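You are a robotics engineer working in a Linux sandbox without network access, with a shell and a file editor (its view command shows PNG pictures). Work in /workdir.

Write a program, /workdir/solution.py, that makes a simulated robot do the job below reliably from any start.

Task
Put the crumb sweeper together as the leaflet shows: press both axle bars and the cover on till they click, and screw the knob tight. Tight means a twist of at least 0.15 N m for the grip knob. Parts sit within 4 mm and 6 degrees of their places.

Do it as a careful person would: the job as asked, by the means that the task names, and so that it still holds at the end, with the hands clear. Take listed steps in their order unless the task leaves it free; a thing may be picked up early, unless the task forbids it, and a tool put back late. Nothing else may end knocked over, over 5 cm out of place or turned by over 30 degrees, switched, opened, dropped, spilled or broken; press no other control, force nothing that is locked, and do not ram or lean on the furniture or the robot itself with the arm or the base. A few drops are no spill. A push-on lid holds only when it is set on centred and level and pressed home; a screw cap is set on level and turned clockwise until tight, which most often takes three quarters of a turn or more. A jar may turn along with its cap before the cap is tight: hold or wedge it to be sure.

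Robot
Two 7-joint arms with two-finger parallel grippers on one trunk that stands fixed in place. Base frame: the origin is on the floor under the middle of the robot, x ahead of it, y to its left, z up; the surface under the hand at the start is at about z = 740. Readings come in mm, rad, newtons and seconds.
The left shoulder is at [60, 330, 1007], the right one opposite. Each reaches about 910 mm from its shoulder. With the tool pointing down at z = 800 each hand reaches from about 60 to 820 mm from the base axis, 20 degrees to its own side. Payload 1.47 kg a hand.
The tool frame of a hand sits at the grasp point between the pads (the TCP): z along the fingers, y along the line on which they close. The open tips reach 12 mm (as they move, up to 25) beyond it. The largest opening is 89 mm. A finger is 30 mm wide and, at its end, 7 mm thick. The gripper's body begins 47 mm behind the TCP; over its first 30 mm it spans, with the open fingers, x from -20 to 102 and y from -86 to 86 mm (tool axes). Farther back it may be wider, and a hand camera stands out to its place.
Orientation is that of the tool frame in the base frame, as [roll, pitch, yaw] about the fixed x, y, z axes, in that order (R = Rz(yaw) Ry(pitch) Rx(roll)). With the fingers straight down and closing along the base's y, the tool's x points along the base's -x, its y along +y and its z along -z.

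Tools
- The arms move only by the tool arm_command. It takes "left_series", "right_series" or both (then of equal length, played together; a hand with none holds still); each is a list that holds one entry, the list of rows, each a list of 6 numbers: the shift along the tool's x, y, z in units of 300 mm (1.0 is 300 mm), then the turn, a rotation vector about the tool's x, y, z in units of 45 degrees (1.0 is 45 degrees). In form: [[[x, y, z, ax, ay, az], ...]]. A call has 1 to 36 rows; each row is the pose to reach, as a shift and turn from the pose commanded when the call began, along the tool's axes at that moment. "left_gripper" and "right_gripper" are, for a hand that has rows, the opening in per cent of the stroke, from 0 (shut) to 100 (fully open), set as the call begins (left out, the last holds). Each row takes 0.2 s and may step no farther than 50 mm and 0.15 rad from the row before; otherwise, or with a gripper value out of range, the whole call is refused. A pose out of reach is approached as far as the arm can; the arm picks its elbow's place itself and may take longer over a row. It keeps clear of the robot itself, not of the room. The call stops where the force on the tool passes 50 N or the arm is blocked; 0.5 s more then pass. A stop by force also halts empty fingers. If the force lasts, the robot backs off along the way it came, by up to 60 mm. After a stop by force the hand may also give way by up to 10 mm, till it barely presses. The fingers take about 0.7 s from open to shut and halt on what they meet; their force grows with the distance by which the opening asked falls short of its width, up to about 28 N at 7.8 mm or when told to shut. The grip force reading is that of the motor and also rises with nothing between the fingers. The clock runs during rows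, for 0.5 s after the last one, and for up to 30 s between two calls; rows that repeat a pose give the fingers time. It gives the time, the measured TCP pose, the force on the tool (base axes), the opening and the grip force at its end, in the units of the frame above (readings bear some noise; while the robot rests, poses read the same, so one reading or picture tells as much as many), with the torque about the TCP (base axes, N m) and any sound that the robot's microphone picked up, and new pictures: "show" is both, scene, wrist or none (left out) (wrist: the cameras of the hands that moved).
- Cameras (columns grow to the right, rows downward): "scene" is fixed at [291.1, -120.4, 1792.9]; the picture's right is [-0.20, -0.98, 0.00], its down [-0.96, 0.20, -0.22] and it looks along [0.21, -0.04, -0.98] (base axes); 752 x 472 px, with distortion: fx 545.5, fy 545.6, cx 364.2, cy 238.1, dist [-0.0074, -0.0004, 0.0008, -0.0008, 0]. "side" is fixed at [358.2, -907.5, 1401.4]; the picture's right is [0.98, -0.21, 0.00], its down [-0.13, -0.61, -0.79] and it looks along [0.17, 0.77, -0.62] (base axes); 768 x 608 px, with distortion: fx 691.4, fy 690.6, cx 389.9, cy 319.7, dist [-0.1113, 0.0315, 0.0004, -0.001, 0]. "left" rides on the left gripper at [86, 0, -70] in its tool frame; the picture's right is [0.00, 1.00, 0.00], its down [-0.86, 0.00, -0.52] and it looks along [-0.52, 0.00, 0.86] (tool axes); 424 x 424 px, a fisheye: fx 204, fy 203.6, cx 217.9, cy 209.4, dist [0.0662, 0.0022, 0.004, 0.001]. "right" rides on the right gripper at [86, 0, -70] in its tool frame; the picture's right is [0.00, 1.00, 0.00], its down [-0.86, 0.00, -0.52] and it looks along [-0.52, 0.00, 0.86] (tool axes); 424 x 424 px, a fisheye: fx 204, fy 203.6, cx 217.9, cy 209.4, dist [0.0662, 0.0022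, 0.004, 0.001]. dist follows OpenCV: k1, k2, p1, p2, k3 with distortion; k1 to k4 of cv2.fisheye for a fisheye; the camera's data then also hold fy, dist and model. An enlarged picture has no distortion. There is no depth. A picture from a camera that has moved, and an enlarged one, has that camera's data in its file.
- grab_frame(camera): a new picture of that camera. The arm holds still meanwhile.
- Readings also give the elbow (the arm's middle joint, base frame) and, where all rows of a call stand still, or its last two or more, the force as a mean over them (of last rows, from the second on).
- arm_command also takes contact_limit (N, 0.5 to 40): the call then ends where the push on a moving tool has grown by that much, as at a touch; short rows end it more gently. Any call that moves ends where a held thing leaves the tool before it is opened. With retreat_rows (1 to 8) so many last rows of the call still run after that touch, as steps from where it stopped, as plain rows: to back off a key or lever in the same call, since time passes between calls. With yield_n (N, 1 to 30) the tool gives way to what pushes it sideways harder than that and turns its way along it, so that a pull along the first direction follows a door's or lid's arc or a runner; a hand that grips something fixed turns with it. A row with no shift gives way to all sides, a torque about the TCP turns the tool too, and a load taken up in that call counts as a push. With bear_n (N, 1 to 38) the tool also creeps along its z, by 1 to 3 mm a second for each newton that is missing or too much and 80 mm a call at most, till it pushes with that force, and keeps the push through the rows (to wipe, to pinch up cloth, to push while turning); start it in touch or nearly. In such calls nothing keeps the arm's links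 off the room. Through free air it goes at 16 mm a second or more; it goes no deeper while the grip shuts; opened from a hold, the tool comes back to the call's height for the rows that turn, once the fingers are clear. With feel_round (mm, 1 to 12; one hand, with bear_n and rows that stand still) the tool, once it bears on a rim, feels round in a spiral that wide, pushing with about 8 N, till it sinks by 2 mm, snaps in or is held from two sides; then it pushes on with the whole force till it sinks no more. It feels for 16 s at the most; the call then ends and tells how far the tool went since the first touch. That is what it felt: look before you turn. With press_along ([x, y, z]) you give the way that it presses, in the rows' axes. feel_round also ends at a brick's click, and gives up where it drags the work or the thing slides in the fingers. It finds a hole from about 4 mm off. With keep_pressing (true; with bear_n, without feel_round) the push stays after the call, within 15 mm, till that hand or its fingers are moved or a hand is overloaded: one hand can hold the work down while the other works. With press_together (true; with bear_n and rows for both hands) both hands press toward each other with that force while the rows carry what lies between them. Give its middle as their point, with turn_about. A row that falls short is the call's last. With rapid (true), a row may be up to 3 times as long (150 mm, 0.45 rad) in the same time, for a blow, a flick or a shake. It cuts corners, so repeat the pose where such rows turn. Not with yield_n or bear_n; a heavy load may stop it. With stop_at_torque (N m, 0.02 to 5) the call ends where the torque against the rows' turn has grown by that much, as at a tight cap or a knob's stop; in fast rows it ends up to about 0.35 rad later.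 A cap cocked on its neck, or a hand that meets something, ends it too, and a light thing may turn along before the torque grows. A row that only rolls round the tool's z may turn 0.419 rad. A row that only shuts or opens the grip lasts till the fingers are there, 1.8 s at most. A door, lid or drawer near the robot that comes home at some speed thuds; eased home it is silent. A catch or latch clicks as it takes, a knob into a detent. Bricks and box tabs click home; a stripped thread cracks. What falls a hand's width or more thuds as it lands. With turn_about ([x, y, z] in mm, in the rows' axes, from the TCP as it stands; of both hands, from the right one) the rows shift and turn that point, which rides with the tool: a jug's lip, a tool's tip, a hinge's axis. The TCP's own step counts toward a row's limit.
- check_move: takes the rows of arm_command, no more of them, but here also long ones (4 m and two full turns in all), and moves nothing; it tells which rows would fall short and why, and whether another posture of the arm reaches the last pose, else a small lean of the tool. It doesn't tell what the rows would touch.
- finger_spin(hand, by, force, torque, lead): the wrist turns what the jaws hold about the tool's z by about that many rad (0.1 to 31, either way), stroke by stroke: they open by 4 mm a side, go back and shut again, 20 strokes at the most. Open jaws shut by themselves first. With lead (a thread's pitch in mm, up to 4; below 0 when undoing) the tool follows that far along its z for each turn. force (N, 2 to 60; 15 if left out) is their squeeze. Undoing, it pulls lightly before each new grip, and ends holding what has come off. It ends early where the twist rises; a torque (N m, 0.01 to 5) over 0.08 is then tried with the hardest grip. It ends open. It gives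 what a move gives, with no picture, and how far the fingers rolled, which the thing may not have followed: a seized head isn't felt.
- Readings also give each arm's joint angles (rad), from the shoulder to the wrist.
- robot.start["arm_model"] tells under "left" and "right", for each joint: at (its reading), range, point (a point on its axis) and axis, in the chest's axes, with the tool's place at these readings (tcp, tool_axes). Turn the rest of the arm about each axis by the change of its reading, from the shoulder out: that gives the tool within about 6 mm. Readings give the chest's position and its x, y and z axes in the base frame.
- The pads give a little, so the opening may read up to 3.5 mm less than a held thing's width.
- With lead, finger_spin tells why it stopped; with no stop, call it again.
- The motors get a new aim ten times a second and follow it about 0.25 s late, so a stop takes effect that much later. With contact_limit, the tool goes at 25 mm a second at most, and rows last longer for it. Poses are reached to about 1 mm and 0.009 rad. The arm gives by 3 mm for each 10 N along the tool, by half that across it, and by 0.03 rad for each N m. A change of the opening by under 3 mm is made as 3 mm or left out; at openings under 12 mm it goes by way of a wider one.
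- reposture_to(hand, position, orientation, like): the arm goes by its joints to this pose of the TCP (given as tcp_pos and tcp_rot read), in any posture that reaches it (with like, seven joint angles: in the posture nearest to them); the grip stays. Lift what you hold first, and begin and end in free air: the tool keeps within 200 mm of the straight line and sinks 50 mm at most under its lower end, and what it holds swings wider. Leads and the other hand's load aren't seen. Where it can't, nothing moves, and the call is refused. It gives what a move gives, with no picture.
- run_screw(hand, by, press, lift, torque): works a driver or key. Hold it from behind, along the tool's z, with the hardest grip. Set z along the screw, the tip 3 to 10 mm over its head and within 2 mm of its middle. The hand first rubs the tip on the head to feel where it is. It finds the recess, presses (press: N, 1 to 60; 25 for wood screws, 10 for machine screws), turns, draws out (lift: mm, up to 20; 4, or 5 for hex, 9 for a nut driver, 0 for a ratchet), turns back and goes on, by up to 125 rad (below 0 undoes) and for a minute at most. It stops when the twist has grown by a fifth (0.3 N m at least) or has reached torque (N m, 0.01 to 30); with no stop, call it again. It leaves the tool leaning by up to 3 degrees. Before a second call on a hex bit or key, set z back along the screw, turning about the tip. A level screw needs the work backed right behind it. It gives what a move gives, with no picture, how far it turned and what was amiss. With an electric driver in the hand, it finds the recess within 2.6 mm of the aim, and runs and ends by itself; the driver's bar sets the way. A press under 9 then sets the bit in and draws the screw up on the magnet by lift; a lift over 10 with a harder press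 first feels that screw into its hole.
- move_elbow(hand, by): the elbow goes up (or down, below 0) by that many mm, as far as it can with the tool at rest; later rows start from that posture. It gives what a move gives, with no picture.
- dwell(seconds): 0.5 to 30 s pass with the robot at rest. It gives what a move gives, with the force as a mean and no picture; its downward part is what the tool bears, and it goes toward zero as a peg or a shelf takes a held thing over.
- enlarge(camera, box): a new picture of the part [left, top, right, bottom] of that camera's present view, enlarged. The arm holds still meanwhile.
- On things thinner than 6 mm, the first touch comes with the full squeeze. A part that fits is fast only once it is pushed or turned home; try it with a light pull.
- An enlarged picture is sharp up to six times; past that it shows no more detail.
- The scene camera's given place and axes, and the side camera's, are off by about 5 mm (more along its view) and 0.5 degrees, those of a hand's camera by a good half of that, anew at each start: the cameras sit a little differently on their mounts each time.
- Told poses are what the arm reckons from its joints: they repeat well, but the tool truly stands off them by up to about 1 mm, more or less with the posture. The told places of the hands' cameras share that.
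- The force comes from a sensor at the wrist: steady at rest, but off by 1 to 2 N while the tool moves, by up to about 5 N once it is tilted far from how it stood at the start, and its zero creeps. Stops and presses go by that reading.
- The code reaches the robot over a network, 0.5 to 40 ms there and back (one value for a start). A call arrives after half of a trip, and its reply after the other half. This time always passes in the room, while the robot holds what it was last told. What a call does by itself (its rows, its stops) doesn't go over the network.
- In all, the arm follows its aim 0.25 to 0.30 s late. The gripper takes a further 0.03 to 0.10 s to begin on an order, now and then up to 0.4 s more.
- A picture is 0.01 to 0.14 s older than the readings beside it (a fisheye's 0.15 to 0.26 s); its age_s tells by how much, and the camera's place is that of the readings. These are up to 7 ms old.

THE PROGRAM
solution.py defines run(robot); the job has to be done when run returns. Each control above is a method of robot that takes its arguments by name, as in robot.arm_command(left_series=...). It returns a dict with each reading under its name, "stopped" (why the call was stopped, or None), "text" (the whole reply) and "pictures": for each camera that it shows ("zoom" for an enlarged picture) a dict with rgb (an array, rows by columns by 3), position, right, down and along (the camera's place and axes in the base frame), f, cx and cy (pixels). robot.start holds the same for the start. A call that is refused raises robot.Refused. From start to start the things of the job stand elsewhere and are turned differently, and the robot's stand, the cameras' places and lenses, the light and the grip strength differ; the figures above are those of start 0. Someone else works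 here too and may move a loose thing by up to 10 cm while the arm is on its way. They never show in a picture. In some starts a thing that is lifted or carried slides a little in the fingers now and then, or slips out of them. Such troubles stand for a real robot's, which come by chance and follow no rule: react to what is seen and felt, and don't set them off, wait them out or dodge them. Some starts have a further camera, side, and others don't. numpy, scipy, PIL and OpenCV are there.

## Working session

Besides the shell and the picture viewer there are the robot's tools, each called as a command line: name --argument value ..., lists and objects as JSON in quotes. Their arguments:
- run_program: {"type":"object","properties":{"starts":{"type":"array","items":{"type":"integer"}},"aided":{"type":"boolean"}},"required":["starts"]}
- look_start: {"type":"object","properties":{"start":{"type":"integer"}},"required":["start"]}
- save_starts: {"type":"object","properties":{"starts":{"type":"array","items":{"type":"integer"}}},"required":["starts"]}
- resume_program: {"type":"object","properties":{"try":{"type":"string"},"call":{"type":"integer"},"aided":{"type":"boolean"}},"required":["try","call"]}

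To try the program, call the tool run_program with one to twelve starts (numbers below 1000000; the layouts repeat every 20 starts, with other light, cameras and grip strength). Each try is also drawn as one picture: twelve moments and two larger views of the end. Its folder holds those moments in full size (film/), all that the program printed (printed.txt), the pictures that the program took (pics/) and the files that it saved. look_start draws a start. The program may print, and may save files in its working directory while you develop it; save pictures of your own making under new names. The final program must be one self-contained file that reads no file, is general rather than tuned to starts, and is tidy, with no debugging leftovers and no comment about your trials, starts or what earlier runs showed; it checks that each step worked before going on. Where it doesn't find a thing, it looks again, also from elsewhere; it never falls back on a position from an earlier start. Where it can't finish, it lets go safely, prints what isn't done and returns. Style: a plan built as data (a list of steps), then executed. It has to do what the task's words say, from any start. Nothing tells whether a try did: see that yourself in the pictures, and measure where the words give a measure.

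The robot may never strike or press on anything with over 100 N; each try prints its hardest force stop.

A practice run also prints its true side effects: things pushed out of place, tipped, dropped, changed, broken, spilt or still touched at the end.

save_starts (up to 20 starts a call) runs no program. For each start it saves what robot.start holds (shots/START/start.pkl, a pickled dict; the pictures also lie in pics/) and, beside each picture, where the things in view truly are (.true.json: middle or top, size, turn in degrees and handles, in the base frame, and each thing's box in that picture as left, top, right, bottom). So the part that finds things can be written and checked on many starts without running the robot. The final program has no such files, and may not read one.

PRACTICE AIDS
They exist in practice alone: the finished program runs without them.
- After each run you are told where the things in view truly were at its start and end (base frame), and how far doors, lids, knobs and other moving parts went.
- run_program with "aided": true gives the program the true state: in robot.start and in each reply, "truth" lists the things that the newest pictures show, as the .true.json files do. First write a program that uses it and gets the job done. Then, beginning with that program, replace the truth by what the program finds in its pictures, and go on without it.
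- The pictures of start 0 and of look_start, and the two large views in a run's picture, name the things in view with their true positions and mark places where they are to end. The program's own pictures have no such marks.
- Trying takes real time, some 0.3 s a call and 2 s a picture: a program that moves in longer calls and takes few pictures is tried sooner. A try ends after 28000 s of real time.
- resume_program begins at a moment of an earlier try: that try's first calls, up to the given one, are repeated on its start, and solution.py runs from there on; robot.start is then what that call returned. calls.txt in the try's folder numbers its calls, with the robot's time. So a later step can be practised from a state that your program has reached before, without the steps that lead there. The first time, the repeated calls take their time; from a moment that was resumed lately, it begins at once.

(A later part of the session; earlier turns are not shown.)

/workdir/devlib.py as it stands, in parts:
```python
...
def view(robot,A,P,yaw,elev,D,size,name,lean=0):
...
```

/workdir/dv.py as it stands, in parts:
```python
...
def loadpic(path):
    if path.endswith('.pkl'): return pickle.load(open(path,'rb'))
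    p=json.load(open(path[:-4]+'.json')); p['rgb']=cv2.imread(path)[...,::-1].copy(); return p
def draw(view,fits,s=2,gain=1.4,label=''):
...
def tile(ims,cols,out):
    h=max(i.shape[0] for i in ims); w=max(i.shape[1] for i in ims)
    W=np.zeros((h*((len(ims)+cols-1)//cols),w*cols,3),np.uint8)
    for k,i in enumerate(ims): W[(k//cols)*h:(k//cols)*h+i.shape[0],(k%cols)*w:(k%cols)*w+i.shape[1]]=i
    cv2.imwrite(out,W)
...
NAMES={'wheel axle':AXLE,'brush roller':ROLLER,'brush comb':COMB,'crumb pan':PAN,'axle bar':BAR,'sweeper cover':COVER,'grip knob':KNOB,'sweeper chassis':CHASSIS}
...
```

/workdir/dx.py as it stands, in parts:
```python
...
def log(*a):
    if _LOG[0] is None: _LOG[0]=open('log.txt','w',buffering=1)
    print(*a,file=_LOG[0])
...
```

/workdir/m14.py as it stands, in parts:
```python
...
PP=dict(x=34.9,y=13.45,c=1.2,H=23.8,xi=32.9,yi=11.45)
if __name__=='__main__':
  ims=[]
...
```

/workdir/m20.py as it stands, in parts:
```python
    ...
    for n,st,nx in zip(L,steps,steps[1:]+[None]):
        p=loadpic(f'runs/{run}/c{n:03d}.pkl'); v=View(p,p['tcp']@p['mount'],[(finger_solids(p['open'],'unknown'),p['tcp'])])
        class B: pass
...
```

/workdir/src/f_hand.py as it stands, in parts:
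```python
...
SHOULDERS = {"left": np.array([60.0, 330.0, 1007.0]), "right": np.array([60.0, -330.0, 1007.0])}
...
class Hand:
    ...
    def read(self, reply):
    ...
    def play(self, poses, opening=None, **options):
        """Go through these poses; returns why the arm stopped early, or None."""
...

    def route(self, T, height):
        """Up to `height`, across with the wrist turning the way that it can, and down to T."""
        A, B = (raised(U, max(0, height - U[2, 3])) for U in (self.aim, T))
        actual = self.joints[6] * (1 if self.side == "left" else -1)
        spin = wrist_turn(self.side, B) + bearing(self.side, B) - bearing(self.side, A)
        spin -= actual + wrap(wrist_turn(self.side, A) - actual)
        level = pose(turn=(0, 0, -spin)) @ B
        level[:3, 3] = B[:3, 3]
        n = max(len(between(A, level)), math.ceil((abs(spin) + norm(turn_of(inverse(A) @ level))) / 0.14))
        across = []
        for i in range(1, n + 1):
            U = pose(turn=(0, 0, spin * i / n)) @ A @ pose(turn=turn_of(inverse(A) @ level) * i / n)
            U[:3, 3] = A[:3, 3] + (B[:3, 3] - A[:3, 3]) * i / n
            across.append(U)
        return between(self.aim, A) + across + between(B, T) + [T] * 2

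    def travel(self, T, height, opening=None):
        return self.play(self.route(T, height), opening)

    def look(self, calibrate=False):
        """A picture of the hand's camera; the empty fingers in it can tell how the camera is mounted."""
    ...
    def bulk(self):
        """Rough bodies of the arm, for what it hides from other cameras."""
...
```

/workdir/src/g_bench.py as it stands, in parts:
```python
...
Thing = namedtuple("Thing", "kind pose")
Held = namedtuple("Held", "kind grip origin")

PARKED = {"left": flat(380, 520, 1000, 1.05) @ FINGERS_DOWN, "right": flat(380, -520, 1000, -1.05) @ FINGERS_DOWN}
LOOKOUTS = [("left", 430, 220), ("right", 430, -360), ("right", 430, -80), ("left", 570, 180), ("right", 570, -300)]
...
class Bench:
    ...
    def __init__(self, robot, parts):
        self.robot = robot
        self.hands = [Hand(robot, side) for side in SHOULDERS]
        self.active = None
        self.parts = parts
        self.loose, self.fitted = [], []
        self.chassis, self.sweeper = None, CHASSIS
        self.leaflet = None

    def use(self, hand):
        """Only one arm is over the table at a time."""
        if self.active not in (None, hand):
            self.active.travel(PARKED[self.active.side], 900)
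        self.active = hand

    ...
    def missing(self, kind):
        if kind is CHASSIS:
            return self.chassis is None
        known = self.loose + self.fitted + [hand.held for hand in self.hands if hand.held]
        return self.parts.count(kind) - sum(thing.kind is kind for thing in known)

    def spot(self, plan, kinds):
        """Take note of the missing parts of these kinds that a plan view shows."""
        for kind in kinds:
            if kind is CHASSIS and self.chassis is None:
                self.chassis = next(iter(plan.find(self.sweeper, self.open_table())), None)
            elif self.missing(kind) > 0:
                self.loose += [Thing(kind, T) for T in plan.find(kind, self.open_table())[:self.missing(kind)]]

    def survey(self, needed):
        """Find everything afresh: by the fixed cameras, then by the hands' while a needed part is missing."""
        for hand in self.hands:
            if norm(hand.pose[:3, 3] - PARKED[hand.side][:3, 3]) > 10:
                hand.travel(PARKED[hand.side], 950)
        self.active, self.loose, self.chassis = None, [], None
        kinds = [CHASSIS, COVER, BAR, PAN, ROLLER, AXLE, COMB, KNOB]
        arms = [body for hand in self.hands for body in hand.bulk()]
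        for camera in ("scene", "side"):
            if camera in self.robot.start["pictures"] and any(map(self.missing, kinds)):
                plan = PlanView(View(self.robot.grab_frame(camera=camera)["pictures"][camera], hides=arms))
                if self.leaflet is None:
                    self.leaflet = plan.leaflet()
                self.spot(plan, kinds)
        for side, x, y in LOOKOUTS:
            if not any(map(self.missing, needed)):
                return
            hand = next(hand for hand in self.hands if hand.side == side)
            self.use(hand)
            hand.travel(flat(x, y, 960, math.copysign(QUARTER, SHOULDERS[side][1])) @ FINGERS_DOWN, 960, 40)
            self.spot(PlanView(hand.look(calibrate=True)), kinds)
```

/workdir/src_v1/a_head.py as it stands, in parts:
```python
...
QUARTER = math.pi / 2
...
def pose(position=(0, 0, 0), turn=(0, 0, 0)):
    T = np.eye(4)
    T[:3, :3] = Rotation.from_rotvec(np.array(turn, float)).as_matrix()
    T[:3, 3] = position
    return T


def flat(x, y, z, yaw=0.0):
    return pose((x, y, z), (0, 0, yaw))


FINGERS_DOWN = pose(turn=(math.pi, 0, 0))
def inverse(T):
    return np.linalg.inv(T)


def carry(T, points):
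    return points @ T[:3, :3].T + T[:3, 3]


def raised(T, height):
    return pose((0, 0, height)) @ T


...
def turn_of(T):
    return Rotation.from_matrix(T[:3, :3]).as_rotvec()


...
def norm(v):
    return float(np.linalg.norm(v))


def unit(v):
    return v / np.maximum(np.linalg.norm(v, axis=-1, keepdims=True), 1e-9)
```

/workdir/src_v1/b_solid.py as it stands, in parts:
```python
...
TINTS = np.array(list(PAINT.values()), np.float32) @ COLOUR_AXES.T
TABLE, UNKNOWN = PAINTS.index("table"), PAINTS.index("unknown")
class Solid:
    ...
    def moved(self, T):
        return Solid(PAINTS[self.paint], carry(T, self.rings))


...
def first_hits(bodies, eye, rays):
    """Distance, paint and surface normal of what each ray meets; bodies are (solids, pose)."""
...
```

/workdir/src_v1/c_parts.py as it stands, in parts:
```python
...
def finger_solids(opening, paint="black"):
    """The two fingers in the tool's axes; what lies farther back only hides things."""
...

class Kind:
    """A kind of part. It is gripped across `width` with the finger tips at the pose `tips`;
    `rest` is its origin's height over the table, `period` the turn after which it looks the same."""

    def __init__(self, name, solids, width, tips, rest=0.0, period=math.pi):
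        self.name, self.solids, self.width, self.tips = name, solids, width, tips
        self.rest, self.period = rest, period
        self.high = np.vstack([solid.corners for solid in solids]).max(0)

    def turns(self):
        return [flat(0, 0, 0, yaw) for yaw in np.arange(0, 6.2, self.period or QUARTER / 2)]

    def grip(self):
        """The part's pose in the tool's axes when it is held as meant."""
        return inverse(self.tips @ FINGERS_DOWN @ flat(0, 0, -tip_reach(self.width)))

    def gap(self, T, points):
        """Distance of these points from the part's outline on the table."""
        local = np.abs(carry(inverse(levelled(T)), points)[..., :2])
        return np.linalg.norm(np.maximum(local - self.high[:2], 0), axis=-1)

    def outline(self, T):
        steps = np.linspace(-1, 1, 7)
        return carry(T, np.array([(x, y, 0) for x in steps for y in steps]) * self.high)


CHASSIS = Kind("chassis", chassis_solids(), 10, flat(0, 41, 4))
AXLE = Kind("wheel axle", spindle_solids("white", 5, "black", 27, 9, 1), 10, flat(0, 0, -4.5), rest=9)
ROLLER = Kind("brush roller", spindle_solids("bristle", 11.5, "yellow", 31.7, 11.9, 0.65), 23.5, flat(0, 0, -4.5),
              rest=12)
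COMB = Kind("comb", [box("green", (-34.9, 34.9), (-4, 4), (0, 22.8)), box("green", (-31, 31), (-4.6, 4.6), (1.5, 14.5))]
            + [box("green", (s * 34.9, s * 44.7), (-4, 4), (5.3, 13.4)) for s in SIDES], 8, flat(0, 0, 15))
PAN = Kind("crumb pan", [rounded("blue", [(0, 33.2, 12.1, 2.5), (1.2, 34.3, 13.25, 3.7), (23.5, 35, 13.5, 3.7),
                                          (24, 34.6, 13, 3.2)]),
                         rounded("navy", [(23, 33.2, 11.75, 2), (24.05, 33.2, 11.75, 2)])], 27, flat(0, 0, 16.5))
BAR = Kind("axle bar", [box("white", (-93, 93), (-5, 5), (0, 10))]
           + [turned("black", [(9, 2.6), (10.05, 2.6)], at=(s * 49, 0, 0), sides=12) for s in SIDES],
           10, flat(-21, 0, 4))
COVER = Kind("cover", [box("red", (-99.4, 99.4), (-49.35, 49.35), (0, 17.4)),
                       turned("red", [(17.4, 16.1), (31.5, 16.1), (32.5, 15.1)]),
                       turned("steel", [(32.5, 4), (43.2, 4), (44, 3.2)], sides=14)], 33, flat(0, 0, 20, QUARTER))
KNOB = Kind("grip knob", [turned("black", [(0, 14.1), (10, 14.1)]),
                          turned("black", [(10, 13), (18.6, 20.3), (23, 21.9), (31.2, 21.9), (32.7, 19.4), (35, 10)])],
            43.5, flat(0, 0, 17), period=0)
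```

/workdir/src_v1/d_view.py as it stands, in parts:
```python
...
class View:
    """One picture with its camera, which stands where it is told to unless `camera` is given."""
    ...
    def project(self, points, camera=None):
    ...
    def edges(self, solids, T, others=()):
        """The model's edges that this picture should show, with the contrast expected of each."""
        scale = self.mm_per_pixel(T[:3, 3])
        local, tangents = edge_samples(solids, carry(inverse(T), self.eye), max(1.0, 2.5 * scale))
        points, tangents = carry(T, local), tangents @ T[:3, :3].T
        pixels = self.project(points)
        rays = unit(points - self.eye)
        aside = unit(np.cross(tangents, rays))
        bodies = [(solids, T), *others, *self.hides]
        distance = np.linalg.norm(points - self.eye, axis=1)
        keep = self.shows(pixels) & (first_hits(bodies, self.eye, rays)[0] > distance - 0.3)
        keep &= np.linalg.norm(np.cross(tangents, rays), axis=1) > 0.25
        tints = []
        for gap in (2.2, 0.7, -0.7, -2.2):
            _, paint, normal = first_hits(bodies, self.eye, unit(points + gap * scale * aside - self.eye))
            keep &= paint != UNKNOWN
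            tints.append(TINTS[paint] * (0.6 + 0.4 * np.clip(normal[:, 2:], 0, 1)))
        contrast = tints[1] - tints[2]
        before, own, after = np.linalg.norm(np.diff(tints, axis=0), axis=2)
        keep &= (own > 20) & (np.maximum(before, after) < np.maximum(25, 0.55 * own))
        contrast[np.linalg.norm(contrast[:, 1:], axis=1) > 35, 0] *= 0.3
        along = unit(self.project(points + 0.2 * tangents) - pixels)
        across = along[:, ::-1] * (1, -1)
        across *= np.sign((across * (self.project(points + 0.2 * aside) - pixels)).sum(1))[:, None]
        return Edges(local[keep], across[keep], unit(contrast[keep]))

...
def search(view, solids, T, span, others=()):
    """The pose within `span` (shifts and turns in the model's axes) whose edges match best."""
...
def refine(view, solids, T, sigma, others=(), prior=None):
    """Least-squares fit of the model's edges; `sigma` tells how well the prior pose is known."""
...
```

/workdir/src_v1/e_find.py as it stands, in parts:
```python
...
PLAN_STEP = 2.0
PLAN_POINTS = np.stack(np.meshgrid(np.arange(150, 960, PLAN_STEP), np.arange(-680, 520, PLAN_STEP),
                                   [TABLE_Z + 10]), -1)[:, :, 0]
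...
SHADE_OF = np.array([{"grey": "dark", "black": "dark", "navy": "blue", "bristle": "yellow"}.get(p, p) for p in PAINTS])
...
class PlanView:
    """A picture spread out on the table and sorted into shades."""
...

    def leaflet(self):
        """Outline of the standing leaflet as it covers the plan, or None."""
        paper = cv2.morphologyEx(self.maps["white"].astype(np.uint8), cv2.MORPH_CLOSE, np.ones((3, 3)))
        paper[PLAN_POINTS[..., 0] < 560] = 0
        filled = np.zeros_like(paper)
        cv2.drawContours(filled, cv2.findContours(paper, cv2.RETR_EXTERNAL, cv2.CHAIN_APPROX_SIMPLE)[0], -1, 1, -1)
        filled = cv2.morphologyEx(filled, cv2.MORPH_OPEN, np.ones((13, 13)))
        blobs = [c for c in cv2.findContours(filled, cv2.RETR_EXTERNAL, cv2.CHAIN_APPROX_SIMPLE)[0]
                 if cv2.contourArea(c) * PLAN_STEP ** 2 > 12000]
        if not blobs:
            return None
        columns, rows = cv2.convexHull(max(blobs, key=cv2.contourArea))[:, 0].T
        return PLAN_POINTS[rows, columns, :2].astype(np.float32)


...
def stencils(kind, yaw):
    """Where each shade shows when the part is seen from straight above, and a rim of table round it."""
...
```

```bash
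cd /workdir && cat > m25.py <<'EOF'
exec(open('dv.py').read())
KN={k.name:k for k in NAMES.values()}
def heldview(run,n,n0):
    p=loadpic(f'runs/{run}/c{n:03d}.pkl'); q=loadpic(f'runs/{run}/c{n0:03d}.pkl')
    v=View(p,p['tcp']@p['mount'],[(finger_solids(p['open'],'unknown'),p['tcp'])])
    k=KN[q['held'][0]]; return p,v,k,p['tcp']@q['held'][1]
def crop(v,k,T,s=5,fit=None,label=''):
    px=v.project(carry(T,np.vstack([x.corners for x in k.solids]))); c=(px.min(0)+px.max(0))/2
    im=draw(v,[fit],s,1.6); h=75*s; x,y=(c*s).astype(int); y=min(y,im.shape[0]-h)
    im=im[y-h:y+h,x-int(h*.66):x+int(h*.66)].copy(); cv2.putText(im,label,(4,14),0,0.5,(0,255,255)); return im
if __name__=='__main__':
  ims=[]
  for run,n,n0 in [('017_start121',99,99),('017_start129',99,97),('017_start129',148,148)]:
    p,v,k,T=heldview(run,n,n0)
    f=refine(v,k.solids,T,np.full(6,1e-5))
    ims+=[crop(v,k,T),crop(v,k,T,fit=f,label='%.2f'%f.support)]
  tile(ims[::2]+ims[1::2],3,'v/a.png')
EOF
python3 m25.py
```

```text
(no output)
```

View /workdir/v/a.png

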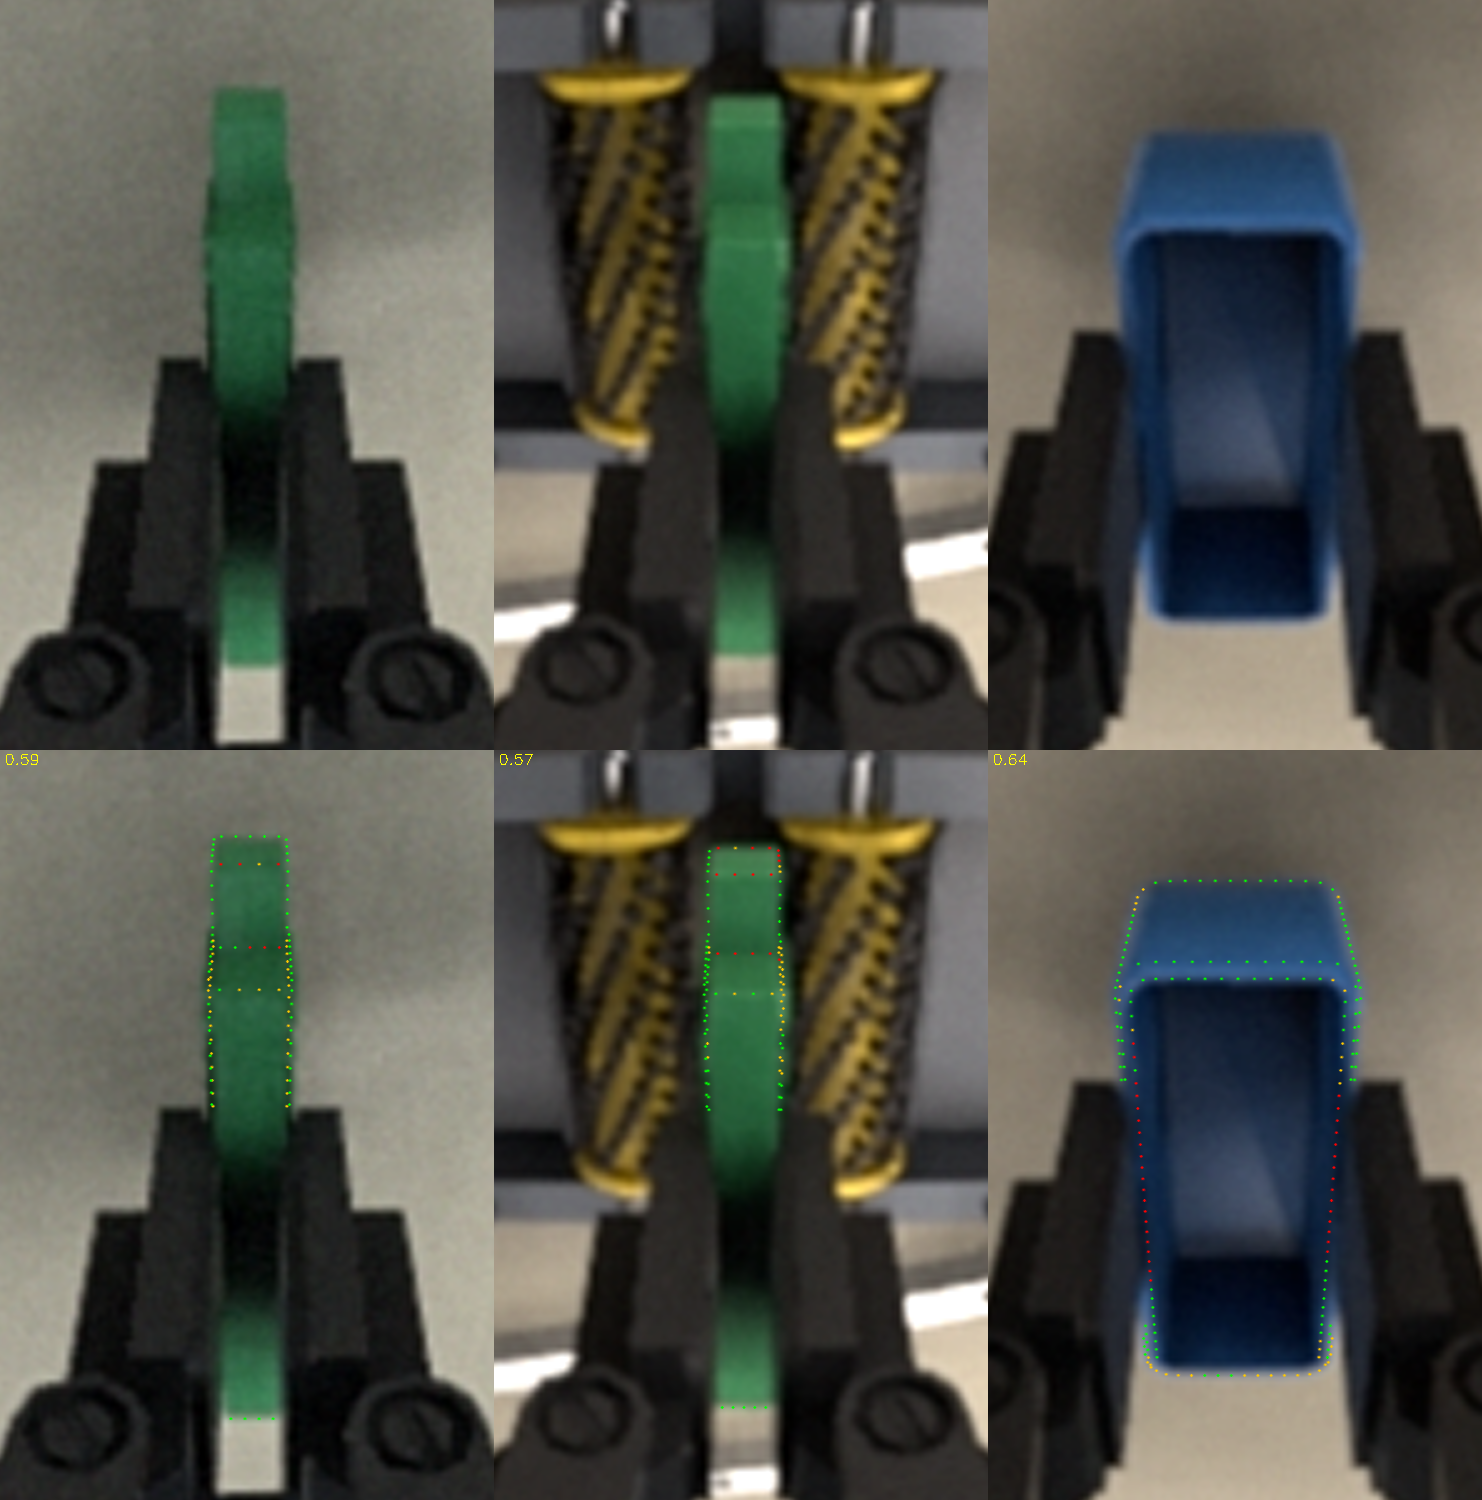

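```bash
cd /workdir && nproc && free -g | head -2 && cat > m26.py <<'EOF'
import os; os.environ['OMP_NUM_THREADS']='1'; os.environ['OPENBLAS_NUM_THREADS']='1'
exec(open('dv.py').read())
cv2.setNumThreads(1)
import re
from multiprocessing import Pool
KN={k.name:k for k in NAMES.values()}
def blocks():
    for d in sorted(glob.glob('runs/01[467]_*')):
        if '116' in d: continue
        L=open(d+'/log.txt').read().split('\n'); B=[]
        for l in L:
            if l.startswith('== PICK'): B.append([])
            if ' pic ' in l: last=int(l.split()[0][1:])
            if 'fit measure_held' in l and last not in B[-1]: B[-1].append(last)
        for b in B:
            if b: yield d,b
def bodies(p):
    out=[(KN[n].solids,T) for n,T in p['loose'] if np.linalg.norm((T-p['tcp'])[:2,3])<200]
    if p['chassis'] is not None: out+=[(CHASSIS.solids,p['chassis'])]+[(KN[n].solids,p['chassis']@T) for n,T in p['fitted']]
    return out
def track(kind,view,T,others):
    about=np.abs((inverse(view.hand)@T)[1,:3]).round()
    spin=0.03 if kind is COVER else 0.003
    sigma=np.r_[0.15,0.15,2,0.001+0.03*about[:2],spin]
    firm=refine(view,kind.solids,T,np.r_[0.15,0.15,0.05,0.001,0.001,spin],others)
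    rough=search(view,kind.solids,raised(T,-3.5),np.r_[0,0,4,0.15*about],others)
    slid=refine(view,kind.solids,rough,sigma,others)
    return firm,slid
def work(a):
    d,ns=a; out=[]
    for i,n in enumerate(ns[:3]):
        p=loadpic(f'{d}/c{n:03d}.pkl'); kind=KN[p['held'][0]]
        if i==0: g0=p['held'][1]
        v=View(p,p['tcp']@p['mount'],[(finger_solids(p['open'],'unknown'),p['tcp'])]); v.hand=p['tcp']
        T=p['tcp']@g0
        firm,slid=track(kind,v,T,bodies(p))
        D=inverse(T)@slid.pose; t=np.degrees(turn_of(D))
        out.append((D[0,3],D[2,3],t[0] if kind is COVER else t[1],firm.support,slid.support))
    return d,ns[0],kind.name,out
if __name__=='__main__':
    with Pool(int(os.cpu_count())) as P: R=P.map(work,list(blocks()))
    pickle.dump(R,open('v/held.pkl','wb'))
    for name in KN:
        A=np.array([o for d,n,k,out in R if k==name for o in out])
        if len(A): print(name,len(A),'median',np.median(A,0),'p5',np.percentile(A,5,0),'p95',np.percentile(A,95,0))
    for d,n,k,out in R:
        if any(abs(o[1])>1.8 or abs(o[2])>2 for o in out): print(d[5:],n,k,' | '.join('x%.1f z%.1f t%.1f s%.2f/%.2f'%o for o in out))
EOF
time python3 m26.py
```

```text
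2
               total        used        free      shared  buff/cache   available
Mem:               3           0           3           0           0           3
wheel axle 191 median [-0.02 -0.23 -0.23  0.83  0.84] p5 [-0.07 -1.08 -0.67  0.69  0.74] p95 [0.03 0.43 0.5  0.91 0.91]
brush roller 195 median [-0.1  -0.24 -0.11  0.85  0.87] p5 [-0.15 -0.9  -0.61  0.77  0.78] p95 [-0.04  0.52  0.42  0.91  0.91]
comb 96 median [ 0.02 -0.31  0.13  0.69  0.7 ] p5 [-0.02 -1.75 -1.06  0.48  0.46] p95 [0.37 0.37 5.16 0.91 0.92]
crumb pan 208 median [ 0.06 -0.74 -0.71  0.64  0.7 ] p5 [-0.06 -1.47 -1.21  0.48  0.57] p95 [ 0.1  -0.12 -0.19  0.77  0.82]
axle bar 186 median [-0.03 -0.36 -0.14  0.94  0.96] p5 [-0.14 -1.47 -0.72  0.85  0.89] p95 [0.12 0.27 1.1  1.   1.  ]
cover 94 median [ 0.   -0.25  0.14  0.75  0.77] p5 [-0.3  -0.8  -0.38  0.64  0.67] p95 [0.23 0.06 0.65 0.83 0.84]
grip knob 90 median [0.03 0.01 1.51 0.97 0.99] p5 [-0.03 -0.64  0.25  0.55  0.93] p95 [0.08 0.56 2.66 1.   1.  ]
014_start100 261 grip knob x0.1 z0.1 t2.2 s0.89/0.99 | x0.1 z0.2 t2.4 s0.90/0.97 | x0.1 z0.2 t2.3 s0.87/0.97
014_start102 98 comb x0.0 z0.2 t-0.1 s0.69/0.66 | x-0.0 z-1.3 t5.1 s0.65/0.70 | x-0.0 z-0.1 t0.4 s0.72/0.69
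014_start102 171 crumb pan x-0.1 z-0.7 t-1.1 s0.58/0.68 | x0.1 z-3.1 t-1.2 s0.38/0.59 | x0.1 z-3.1 t-1.2 s0.43/0.60
014_start104 107 comb x0.0 z-0.0 t-0.3 s0.43/0.43 | x0.3 z-1.2 t4.2 s0.71/0.82 | x0.0 z-1.4 t4.5 s0.57/0.75
014_start104 227 axle bar x0.0 z-0.9 t-0.1 s0.88/0.95 | x0.0 z-0.9 t-0.1 s0.83/0.92 | x-0.1 z-2.1 t0.9 s0.86/0.95
014_start105 110 comb x0.0 z0.2 t-0.2 s0.82/0.79 | x0.0 z-1.6 t4.9 s0.64/0.77 | x-0.0 z-1.5 t5.2 s0.68/0.75
014_start108 102 comb x0.0 z0.4 t-0.7 s0.40/0.44 | x0.4 z-0.2 t4.2 s0.71/0.62 | x0.3 z-2.4 t-3.4 s0.82/0.83
016_start101 96 comb x0.0 z-0.3 t-0.4 s0.65/0.64 | x0.0 z-1.6 t4.9 s0.76/0.63 | x0.0 z-0.4 t-0.2 s0.71/0.73
016_start109 98 comb x0.0 z0.1 t0.1 s0.77/0.76 | x0.0 z-1.7 t5.1 s0.61/0.59 | x0.0 z-0.1 t0.2 s0.51/0.49
016_start110 151 crumb pan x0.1 z-0.8 t-0.7 s0.60/0.67 | x0.1 z-2.5 t-0.8 s0.36/0.56 | x0.2 z-2.4 t-0.7 s0.41/0.60
016_start112 141 crumb pan x0.0 z-0.9 t-0.2 s0.80/0.77 | x0.0 z-3.1 t-0.0 s0.46/0.63 | x0.0 z-3.2 t0.0 s0.48/0.67
016_start112 226 axle bar x0.0 z-0.8 t0.1 s0.99/1.00 | x-0.1 z-2.2 t1.7 s0.86/0.90 | x-0.2 z-2.2 t1.7 s0.87/0.94
016_start113 141 crumb pan x0.0 z-1.8 t0.1 s0.51/0.72 | x0.1 z-1.9 t-0.3 s0.50/0.64 | x0.1 z-1.2 t0.2 s0.58/0.63
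016_start113 249 grip knob x0.0 z-0.1 t2.2 s0.86/1.00 | x0.0 z-0.1 t2.1 s0.89/0.99 | x0.0 z-0.1 t1.9 s0.84/0.99
016_start114 101 comb x0.0 z-0.2 t0.1 s0.61/0.54 | x0.1 z-1.7 t4.8 s0.63/0.52 | x-0.0 z-0.3 t0.1 s0.70/0.65
016_start115 97 comb x0.0 z0.2 t-0.9 s0.56/0.53 | x0.0 z-1.4 t4.5 s0.63/0.61 | x0.0 z-1.5 t4.4 s0.74/0.72
016_start115 226 cover x-0.0 z1.4 t-4.1 s0.68/0.71 | x-0.3 z-0.3 t0.1 s0.77/0.79 | x-0.3 z-0.3 t0.1 s0.77/0.78
016_start115 255 grip knob x0.1 z0.0 t2.7 s0.79/0.98 | x0.1 z0.1 t2.7 s0.78/0.98 | x0.1 z0.0 t2.7 s0.78/0.95
016_start117 230 cover x0.3 z0.0 t0.2 s0.79/0.79 | x0.3 z-4.2 t0.6 s0.53/0.80 | x0.2 z-4.2 t0.7 s0.35/0.80
016_start119 96 comb x0.0 z-0.5 t-0.7 s0.58/0.61 | x-0.0 z-1.5 t5.1 s0.69/0.73 | x-0.1 z-1.6 t5.4 s0.80/0.82
017_start120 116 comb x-0.0 z-0.5 t-0.4 s0.75/0.75 | x0.0 z-1.8 t4.3 s0.78/0.49 | x0.3 z-0.3 t-1.0 s0.78/0.80
017_start121 156 comb x0.0 z0.4 t-1.1 s0.58/0.63 | x0.2 z-0.5 t4.2 s0.65/0.50 | x0.2 z0.5 t-1.0 s0.55/0.64
017_start121 331 grip knob x0.1 z-0.8 t3.0 s0.46/1.00 | x0.1 z-0.6 t3.1 s0.44/0.91 | x0.1 z-0.6 t3.0 s0.46/0.89
017_start122 174 axle bar x0.0 z-0.5 t-0.2 s1.00/1.00 | x-0.0 z-1.9 t1.2 s0.86/0.95 | x-0.1 z-2.0 t1.2 s0.86/1.00
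017_start124 12 wheel axle x-0.1 z0.0 t-0.5 s0.91/0.90 | x-0.0 z-2.9 t0.7 s0.28/0.91 | x-0.1 z-2.9 t0.8 s0.23/0.80
017_start124 110 comb x0.0 z0.4 t-1.1 s0.38/0.41 | x0.4 z-0.7 t4.2 s0.60/0.59 | x0.4 z0.9 t-1.0 s0.71/0.71
017_start125 97 comb x0.0 z0.1 t0.2 s0.53/0.54 | x-0.0 z-1.9 t5.2 s0.81/0.49 | x0.1 z-1.4 t5.1 s0.66/0.62
017_start126 97 comb x0.0 z-0.3 t-1.5 s0.52/0.51 | x0.2 z-1.7 t4.1 s0.85/0.80 | x-0.1 z-0.9 t-0.7 s0.85/0.89
017_start126 260 grip knob x-0.0 z-0.0 t1.3 s1.00/1.00 | x-0.0 z-4.3 t-0.1 s0.01/0.79 | x0.0 z-4.1 t0.4 s0.06/0.97
017_start128 96 comb x0.0 z-0.5 t0.6 s0.56/0.53 | x0.0 z-2.0 t5.7 s0.65/0.66 | x-0.0 z-2.2 t5.7 s0.63/0.70
017_start129 97 comb x0.0 z-0.1 t0.0 s0.69/0.72 | x-0.0 z-1.7 t5.4 s0.56/0.60 | x0.2 z-1.4 t4.9 s0.64/0.62
017_start130 114 comb x0.0 z0.2 t0.0 s0.66/0.63 | x0.0 z-1.4 t5.0 s0.65/0.45 | x-0.0 z-1.5 t5.0 s0.58/0.62
017_start130 240 axle bar x-0.1 z-0.5 t0.2 s0.99/1.00 | x-0.2 z-2.3 t2.1 s0.76/0.94 | x-0.3 z-2.3 t2.1 s0.85/0.99
017_start130 304 grip knob x0.1 z-0.0 t2.1 s0.84/0.99 | x0.1 z0.1 t2.4 s0.79/0.94 | x0.1 z0.0 t2.2 s0.77/0.93
real	1m7.560s
user	2m9.883s
sys	0m2.125s
```

```bash
cd /workdir && python3 - <<'EOF'
p='src/d_view.py'; s=open(p).read()
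old=s[s.index("        tints = []\n"):s.index("        along = unit(self.project(points + 0.2")]
new='''        hues, tints = [], []
        for gap in (2.2, 0.7, -0.7, -2.2):
            _, paint, normal = first_hits(bodies, self.eye, unit(points + gap * scale * aside - self.eye))
            keep &= paint != UNKNOWN
            hues.append(TINTS[paint, 1:])
            tints.append(TINTS[paint] * (0.6 + 0.4 * np.clip(normal[:, 2:], 0, 1)))
        contrast = tints[1] - tints[2]
        before, own, after = np.linalg.norm(np.diff(tints, axis=0), axis=2)
        keep &= (own > 20) & (np.maximum(before, after) < np.maximum(25, 0.55 * own))
        contrast[np.linalg.norm(hues[1] - hues[2], axis=1) > 35, 0] *= 0.25
'''
open(p,'w').write(s.replace(old,new))
p='m26.py'; s=open(p).read()
old=s[s.index("    about=np.abs"):s.index("def work")]
new='''    spin=0.03 if kind is COVER else 0.003
    swing=0.12 if kind is BAR else 0
    sigma=np.r_[0.15,0.15,2,0.001,0.001+swing/4,spin]
    firm=refine(view,kind.solids,T,np.r_[0.15,0.15,0.05,0.001,0.001,spin],others)
    rough=search(view,kind.solids,raised(T,-3),(0,0,4,0,swing,0),others)
    slid=refine(view,kind.solids,rough,sigma,others)
    return firm,slid
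'''
open(p,'w').write(s.replace(old,new))
EOF
time python3 m26.py
```

```text
wheel axle 191 median [-0.05 -0.19 -0.01  0.83  0.84] p5 [-0.13 -1.1  -0.02  0.69  0.74] p95 [0.05 0.46 0.01 0.91 0.92]
brush roller 195 median [-0.12 -0.22 -0.    0.85  0.85] p5 [-0.23 -0.97 -0.02  0.77  0.78] p95 [-0.01  0.59  0.01  0.91  0.91]
comb 96 median [ 0.01 -0.14 -0.    0.72  0.73] p5 [-0.04 -0.61 -0.01  0.48  0.46] p95 [0.31 1.15 0.   0.93 0.94]
crumb pan 208 median [-0.   -0.57 -0.02  0.68  0.7 ] p5 [-0.18 -1.48 -0.03  0.52  0.57] p95 [ 0.11  0.31 -0.    0.79  0.79]
axle bar 186 median [-0.03 -0.36 -0.14  0.94  0.96] p5 [-0.14 -1.47 -0.71  0.86  0.89] p95 [0.12 0.26 1.1  1.   1.  ]
cover 94 median [ 0.   -0.22  0.02  0.75  0.76] p5 [-0.29 -0.74 -0.03  0.65  0.67] p95 [0.22 0.07 0.06 0.83 0.84]
grip knob 90 median [ 0.09 -0.18  0.01  0.97  0.98] p5 [-0.   -0.93  0.    0.55  0.8 ] p95 [0.14 0.48 0.01 1.   1.  ]
014_start102 171 crumb pan x-0.2 z-0.7 t-0.0 s0.59/0.61 | x0.0 z-3.1 t-0.0 s0.42/0.57 | x-0.0 z-3.0 t-0.0 s0.43/0.59
014_start104 227 axle bar x0.0 z-0.9 t-0.1 s0.88/0.95 | x0.0 z-0.9 t-0.1 s0.83/0.92 | x-0.1 z-2.1 t0.9 s0.86/0.95
014_start108 102 comb x0.0 z0.3 t-0.0 s0.41/0.42 | x0.3 z1.1 t-0.0 s0.72/0.72 | x0.3 z1.9 t-0.0 s0.85/0.84
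016_start110 151 crumb pan x-0.0 z-0.8 t-0.0 s0.59/0.68 | x0.0 z-2.5 t-0.0 s0.38/0.56 | x0.1 z-2.3 t-0.0 s0.42/0.61
016_start111 163 axle bar x-0.0 z-0.1 t-0.3 s0.88/0.89 | x0.0 z1.9 t-0.0 s0.94/0.90 | x0.1 z0.9 t-0.8 s0.94/0.87
016_start112 141 crumb pan x0.0 z-0.8 t-0.0 s0.79/0.77 | x0.1 z-3.3 t-0.0 s0.47/0.71 | x0.1 z-3.2 t0.0 s0.47/0.73
016_start112 226 axle bar x0.0 z-0.8 t0.1 s0.99/1.00 | x-0.1 z-2.2 t1.7 s0.86/0.91 | x-0.2 z-2.2 t1.7 s0.87/0.94
016_start113 141 crumb pan x0.1 z-1.8 t0.0 s0.51/0.73 | x0.1 z-1.9 t-0.0 s0.52/0.69 | x0.2 z-1.4 t0.0 s0.54/0.69
016_start117 230 cover x0.3 z0.1 t0.0 s0.79/0.79 | x0.3 z-4.1 t0.1 s0.54/0.77 | x0.3 z-4.1 t0.1 s0.36/0.73
017_start122 174 axle bar x0.0 z-0.5 t-0.2 s1.00/1.00 | x-0.0 z-1.9 t1.2 s0.86/0.95 | x-0.1 z-2.0 t1.2 s0.86/1.00
017_start124 12 wheel axle x-0.1 z0.2 t-0.0 s0.91/0.88 | x0.0 z-3.0 t0.0 s0.28/0.90 | x0.0 z-3.1 t0.0 s0.23/0.79
017_start126 260 grip knob x0.1 z-0.2 t0.0 s1.00/1.00 | x0.0 z-4.3 t0.0 s0.01/0.79 | x0.0 z-4.1 t0.0 s0.06/0.97
017_start130 240 axle bar x-0.1 z-0.5 t0.2 s0.99/1.00 | x-0.2 z-2.3 t2.1 s0.77/0.94 | x-0.3 z-2.3 t2.1 s0.85/0.99
real	0m47.856s
user	1m33.432s
sys	0m0.811s
```

```bash
cd /workdir && cp -r src src_v2 && python3 - <<'EOF'
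def sub(p,old,new,count=1):
    s=open(p).read(); assert old in s,(p,old); open(p,'w').write(s.replace(old,new,count))
def between(p,a,b,new):
    s=open(p).read(); i=s.index(a); j=s.index(b,i); open(p,'w').write(s[:i]+new+s[j:])

# ---- parts
between('src/c_parts.py','class Kind:','    def turns(self):','''class Kind:
    """A kind of part. It is gripped across `width` with the finger tips at the pose `tips`;
    `rest` is its origin's height over the table, `period` the turn after which it looks the same.
    A part that has rolled over about its long axis is a kind of its own."""

    def __init__(self, name, solids, width, tips, rest=0.0, period=math.pi):
        self.name, self.solids, self.width, self.tips = name, solids, width, tips
        self.rest, self.period, self.roll = rest, period, 0.0
        corners = np.vstack([solid.corners for solid in solids])
        self.low, self.high = corners.min(0), corners.max(0)
        self.middle = (self.low + self.high) / 2

    def rolled(self, angle):
        """The same part lying on the table after a roll that takes its top toward -y."""
        turn = pose(turn=(angle, 0, 0))
        askew = Kind(self.name, [solid.moved(turn) for solid in self.solids], 0, None)
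        half, shift = askew.high - askew.middle, pose(-askew.middle)
        kind = Kind(self.name, [solid.moved(shift) for solid in askew.solids], 2 * half[1], flat(0, 0, -2),
                    half[2], 2 * math.pi)
        kind.roll = angle
        return kind

''')
s=open('src/c_parts.py').read().rstrip('\n')
s+='''
ROLLED_OVER = {COMB: [COMB.rolled(QUARTER)], PAN: [PAN.rolled(QUARTER), PAN.rolled(math.pi)],
               BAR: [BAR.rolled(QUARTER)], KNOB: [KNOB.rolled(1.25), KNOB.rolled(math.pi)]}

'''
open('src/c_parts.py','w').write(s)

# ---- plan view
sub('src/e_find.py','    def leaflet(self):','''    def patches(self, kind, bodies, margin):
        """Patches of the part's colour that lie `margin` clear of that colour on the known bodies;
        each as a pose along it."""
        shade, known = SHADE_OF[kind.solids[0].paint], np.zeros(self.seen.shape, np.uint8)
        eye = self.view.eye
        known[self.seen] = SHADE_OF[first_hits(bodies, eye, unit(PLAN_POINTS[self.seen] - eye))[1]] == shade
        odd = self.maps[shade].astype(np.uint8) * (cv2.distanceTransform(1 - known, cv2.DIST_L2, 3) * PLAN_STEP > margin)
        odd = cv2.morphologyEx(cv2.morphologyEx(odd, cv2.MORPH_CLOSE, np.ones((3, 3))), cv2.MORPH_OPEN, np.ones((3, 3)))
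        count, labels, stats, _ = cv2.connectedComponentsWithStats(odd)
        usual = stencils(kind, 0.0)[shade].sum()
        for label in sorted(range(1, count), key=lambda label: -stats[label, cv2.CC_STAT_AREA]):
            if 0.25 < stats[label, cv2.CC_STAT_AREA] / usual < 5:
                cells = PLAN_POINTS[labels == label]
                along = np.linalg.eigh(np.cov(cells[:, :2].T))[1][:, 1]
                yield flat(*cells.mean(0), math.atan2(along[1], along[0]))

    def leaflet(self):''')

# ---- hand
between('src/f_hand.py','    def route(self, T, height):','        A, B =','''    def route(self, T, height, step):
        """Up to `height`, across with the wrist turning the way that it can, and down to T."""
''')
sub('src/f_hand.py','n = max(len(between(A, level)), math','n = max(len(between(A, level, step)), math')
sub('src/f_hand.py','return between(self.aim, A) + across + between(B, T) + [T] * 2','return between(self.aim, A, step) + across + between(B, T, step) + [T] * 2')
sub('src/f_hand.py','''    def travel(self, T, height, opening=None):
        return self.play(self.route(T, height), opening)''','''    def travel(self, T, height, opening=None):
        return self.play(self.route(T, height, 22 if self.held else 45), opening)''')

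# ---- bench
sub('src/g_bench.py','Held = namedtuple("Held", "kind grip origin")','Held = namedtuple("Held", "kind grip width origin")')
sub('src/g_bench.py','sum(thing.kind is kind for thing in known)','sum(thing.kind.name == kind.name for thing in known)')
sub('src/g_bench.py','        self.leaflet = None\n','        self.leaflet = None\n        self.astray = None\n')
s=open('src/g_bench.py').read(); s=s[:s.index('    def survey(self, needed):')]
s+='''    def overviews(self):
        """Plan views of the table, one after another: from the fixed cameras, then from the hands'."""
        for hand in self.hands:
            if norm(hand.pose[:3, 3] - PARKED[hand.side][:3, 3]) > 10:
                hand.travel(PARKED[hand.side], 950)
        self.active = None
        arms = [body for hand in self.hands for body in hand.bulk()]
        for camera in ("scene", "side"):
            if camera in self.robot.start["pictures"]:
                plan = PlanView(View(self.robot.grab_frame(camera=camera)["pictures"][camera], hides=arms))
                if self.leaflet is None:
                    self.leaflet = plan.leaflet()
                yield plan
        for side, x, y in LOOKOUTS:
            hand = next(hand for hand in self.hands if hand.side == side)
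            self.use(hand)
            hand.travel(flat(x, y, 960, math.copysign(QUARTER, SHOULDERS[side][1])) @ FINGERS_DOWN, 960, 40)
            yield PlanView(hand.look(calibrate=True))

    def survey(self, needed):
        """Find everything afresh, and look on from elsewhere while a needed part is missing."""
        self.loose, self.chassis = [], None
        for plan in self.overviews():
            self.spot(plan, [CHASSIS, COVER, BAR, PAN, ROLLER, AXLE, COMB, KNOB])
            if not any(map(self.missing, needed)):
                return
'''
open('src/g_bench.py','w').write(s)
EOF
grep -n "Held(\|hand.held$\|= hand.held" src/h_skills.py
```

```text
54:    kind = hand.held.kind
62:    kind, grip, _ = hand.held
74:        hand.held = hand.held._replace(grip=inverse(hand.pose) @ fit.pose)
95:    hand.held = Held(kind, squared(kind, inverse(hand.pose) @ P), P)
112:    kind, grip, _ = hand.held
129:    kind, grip, P = hand.held
351:        hand.held = Held(KNOB, KNOB.grip(), P)
```

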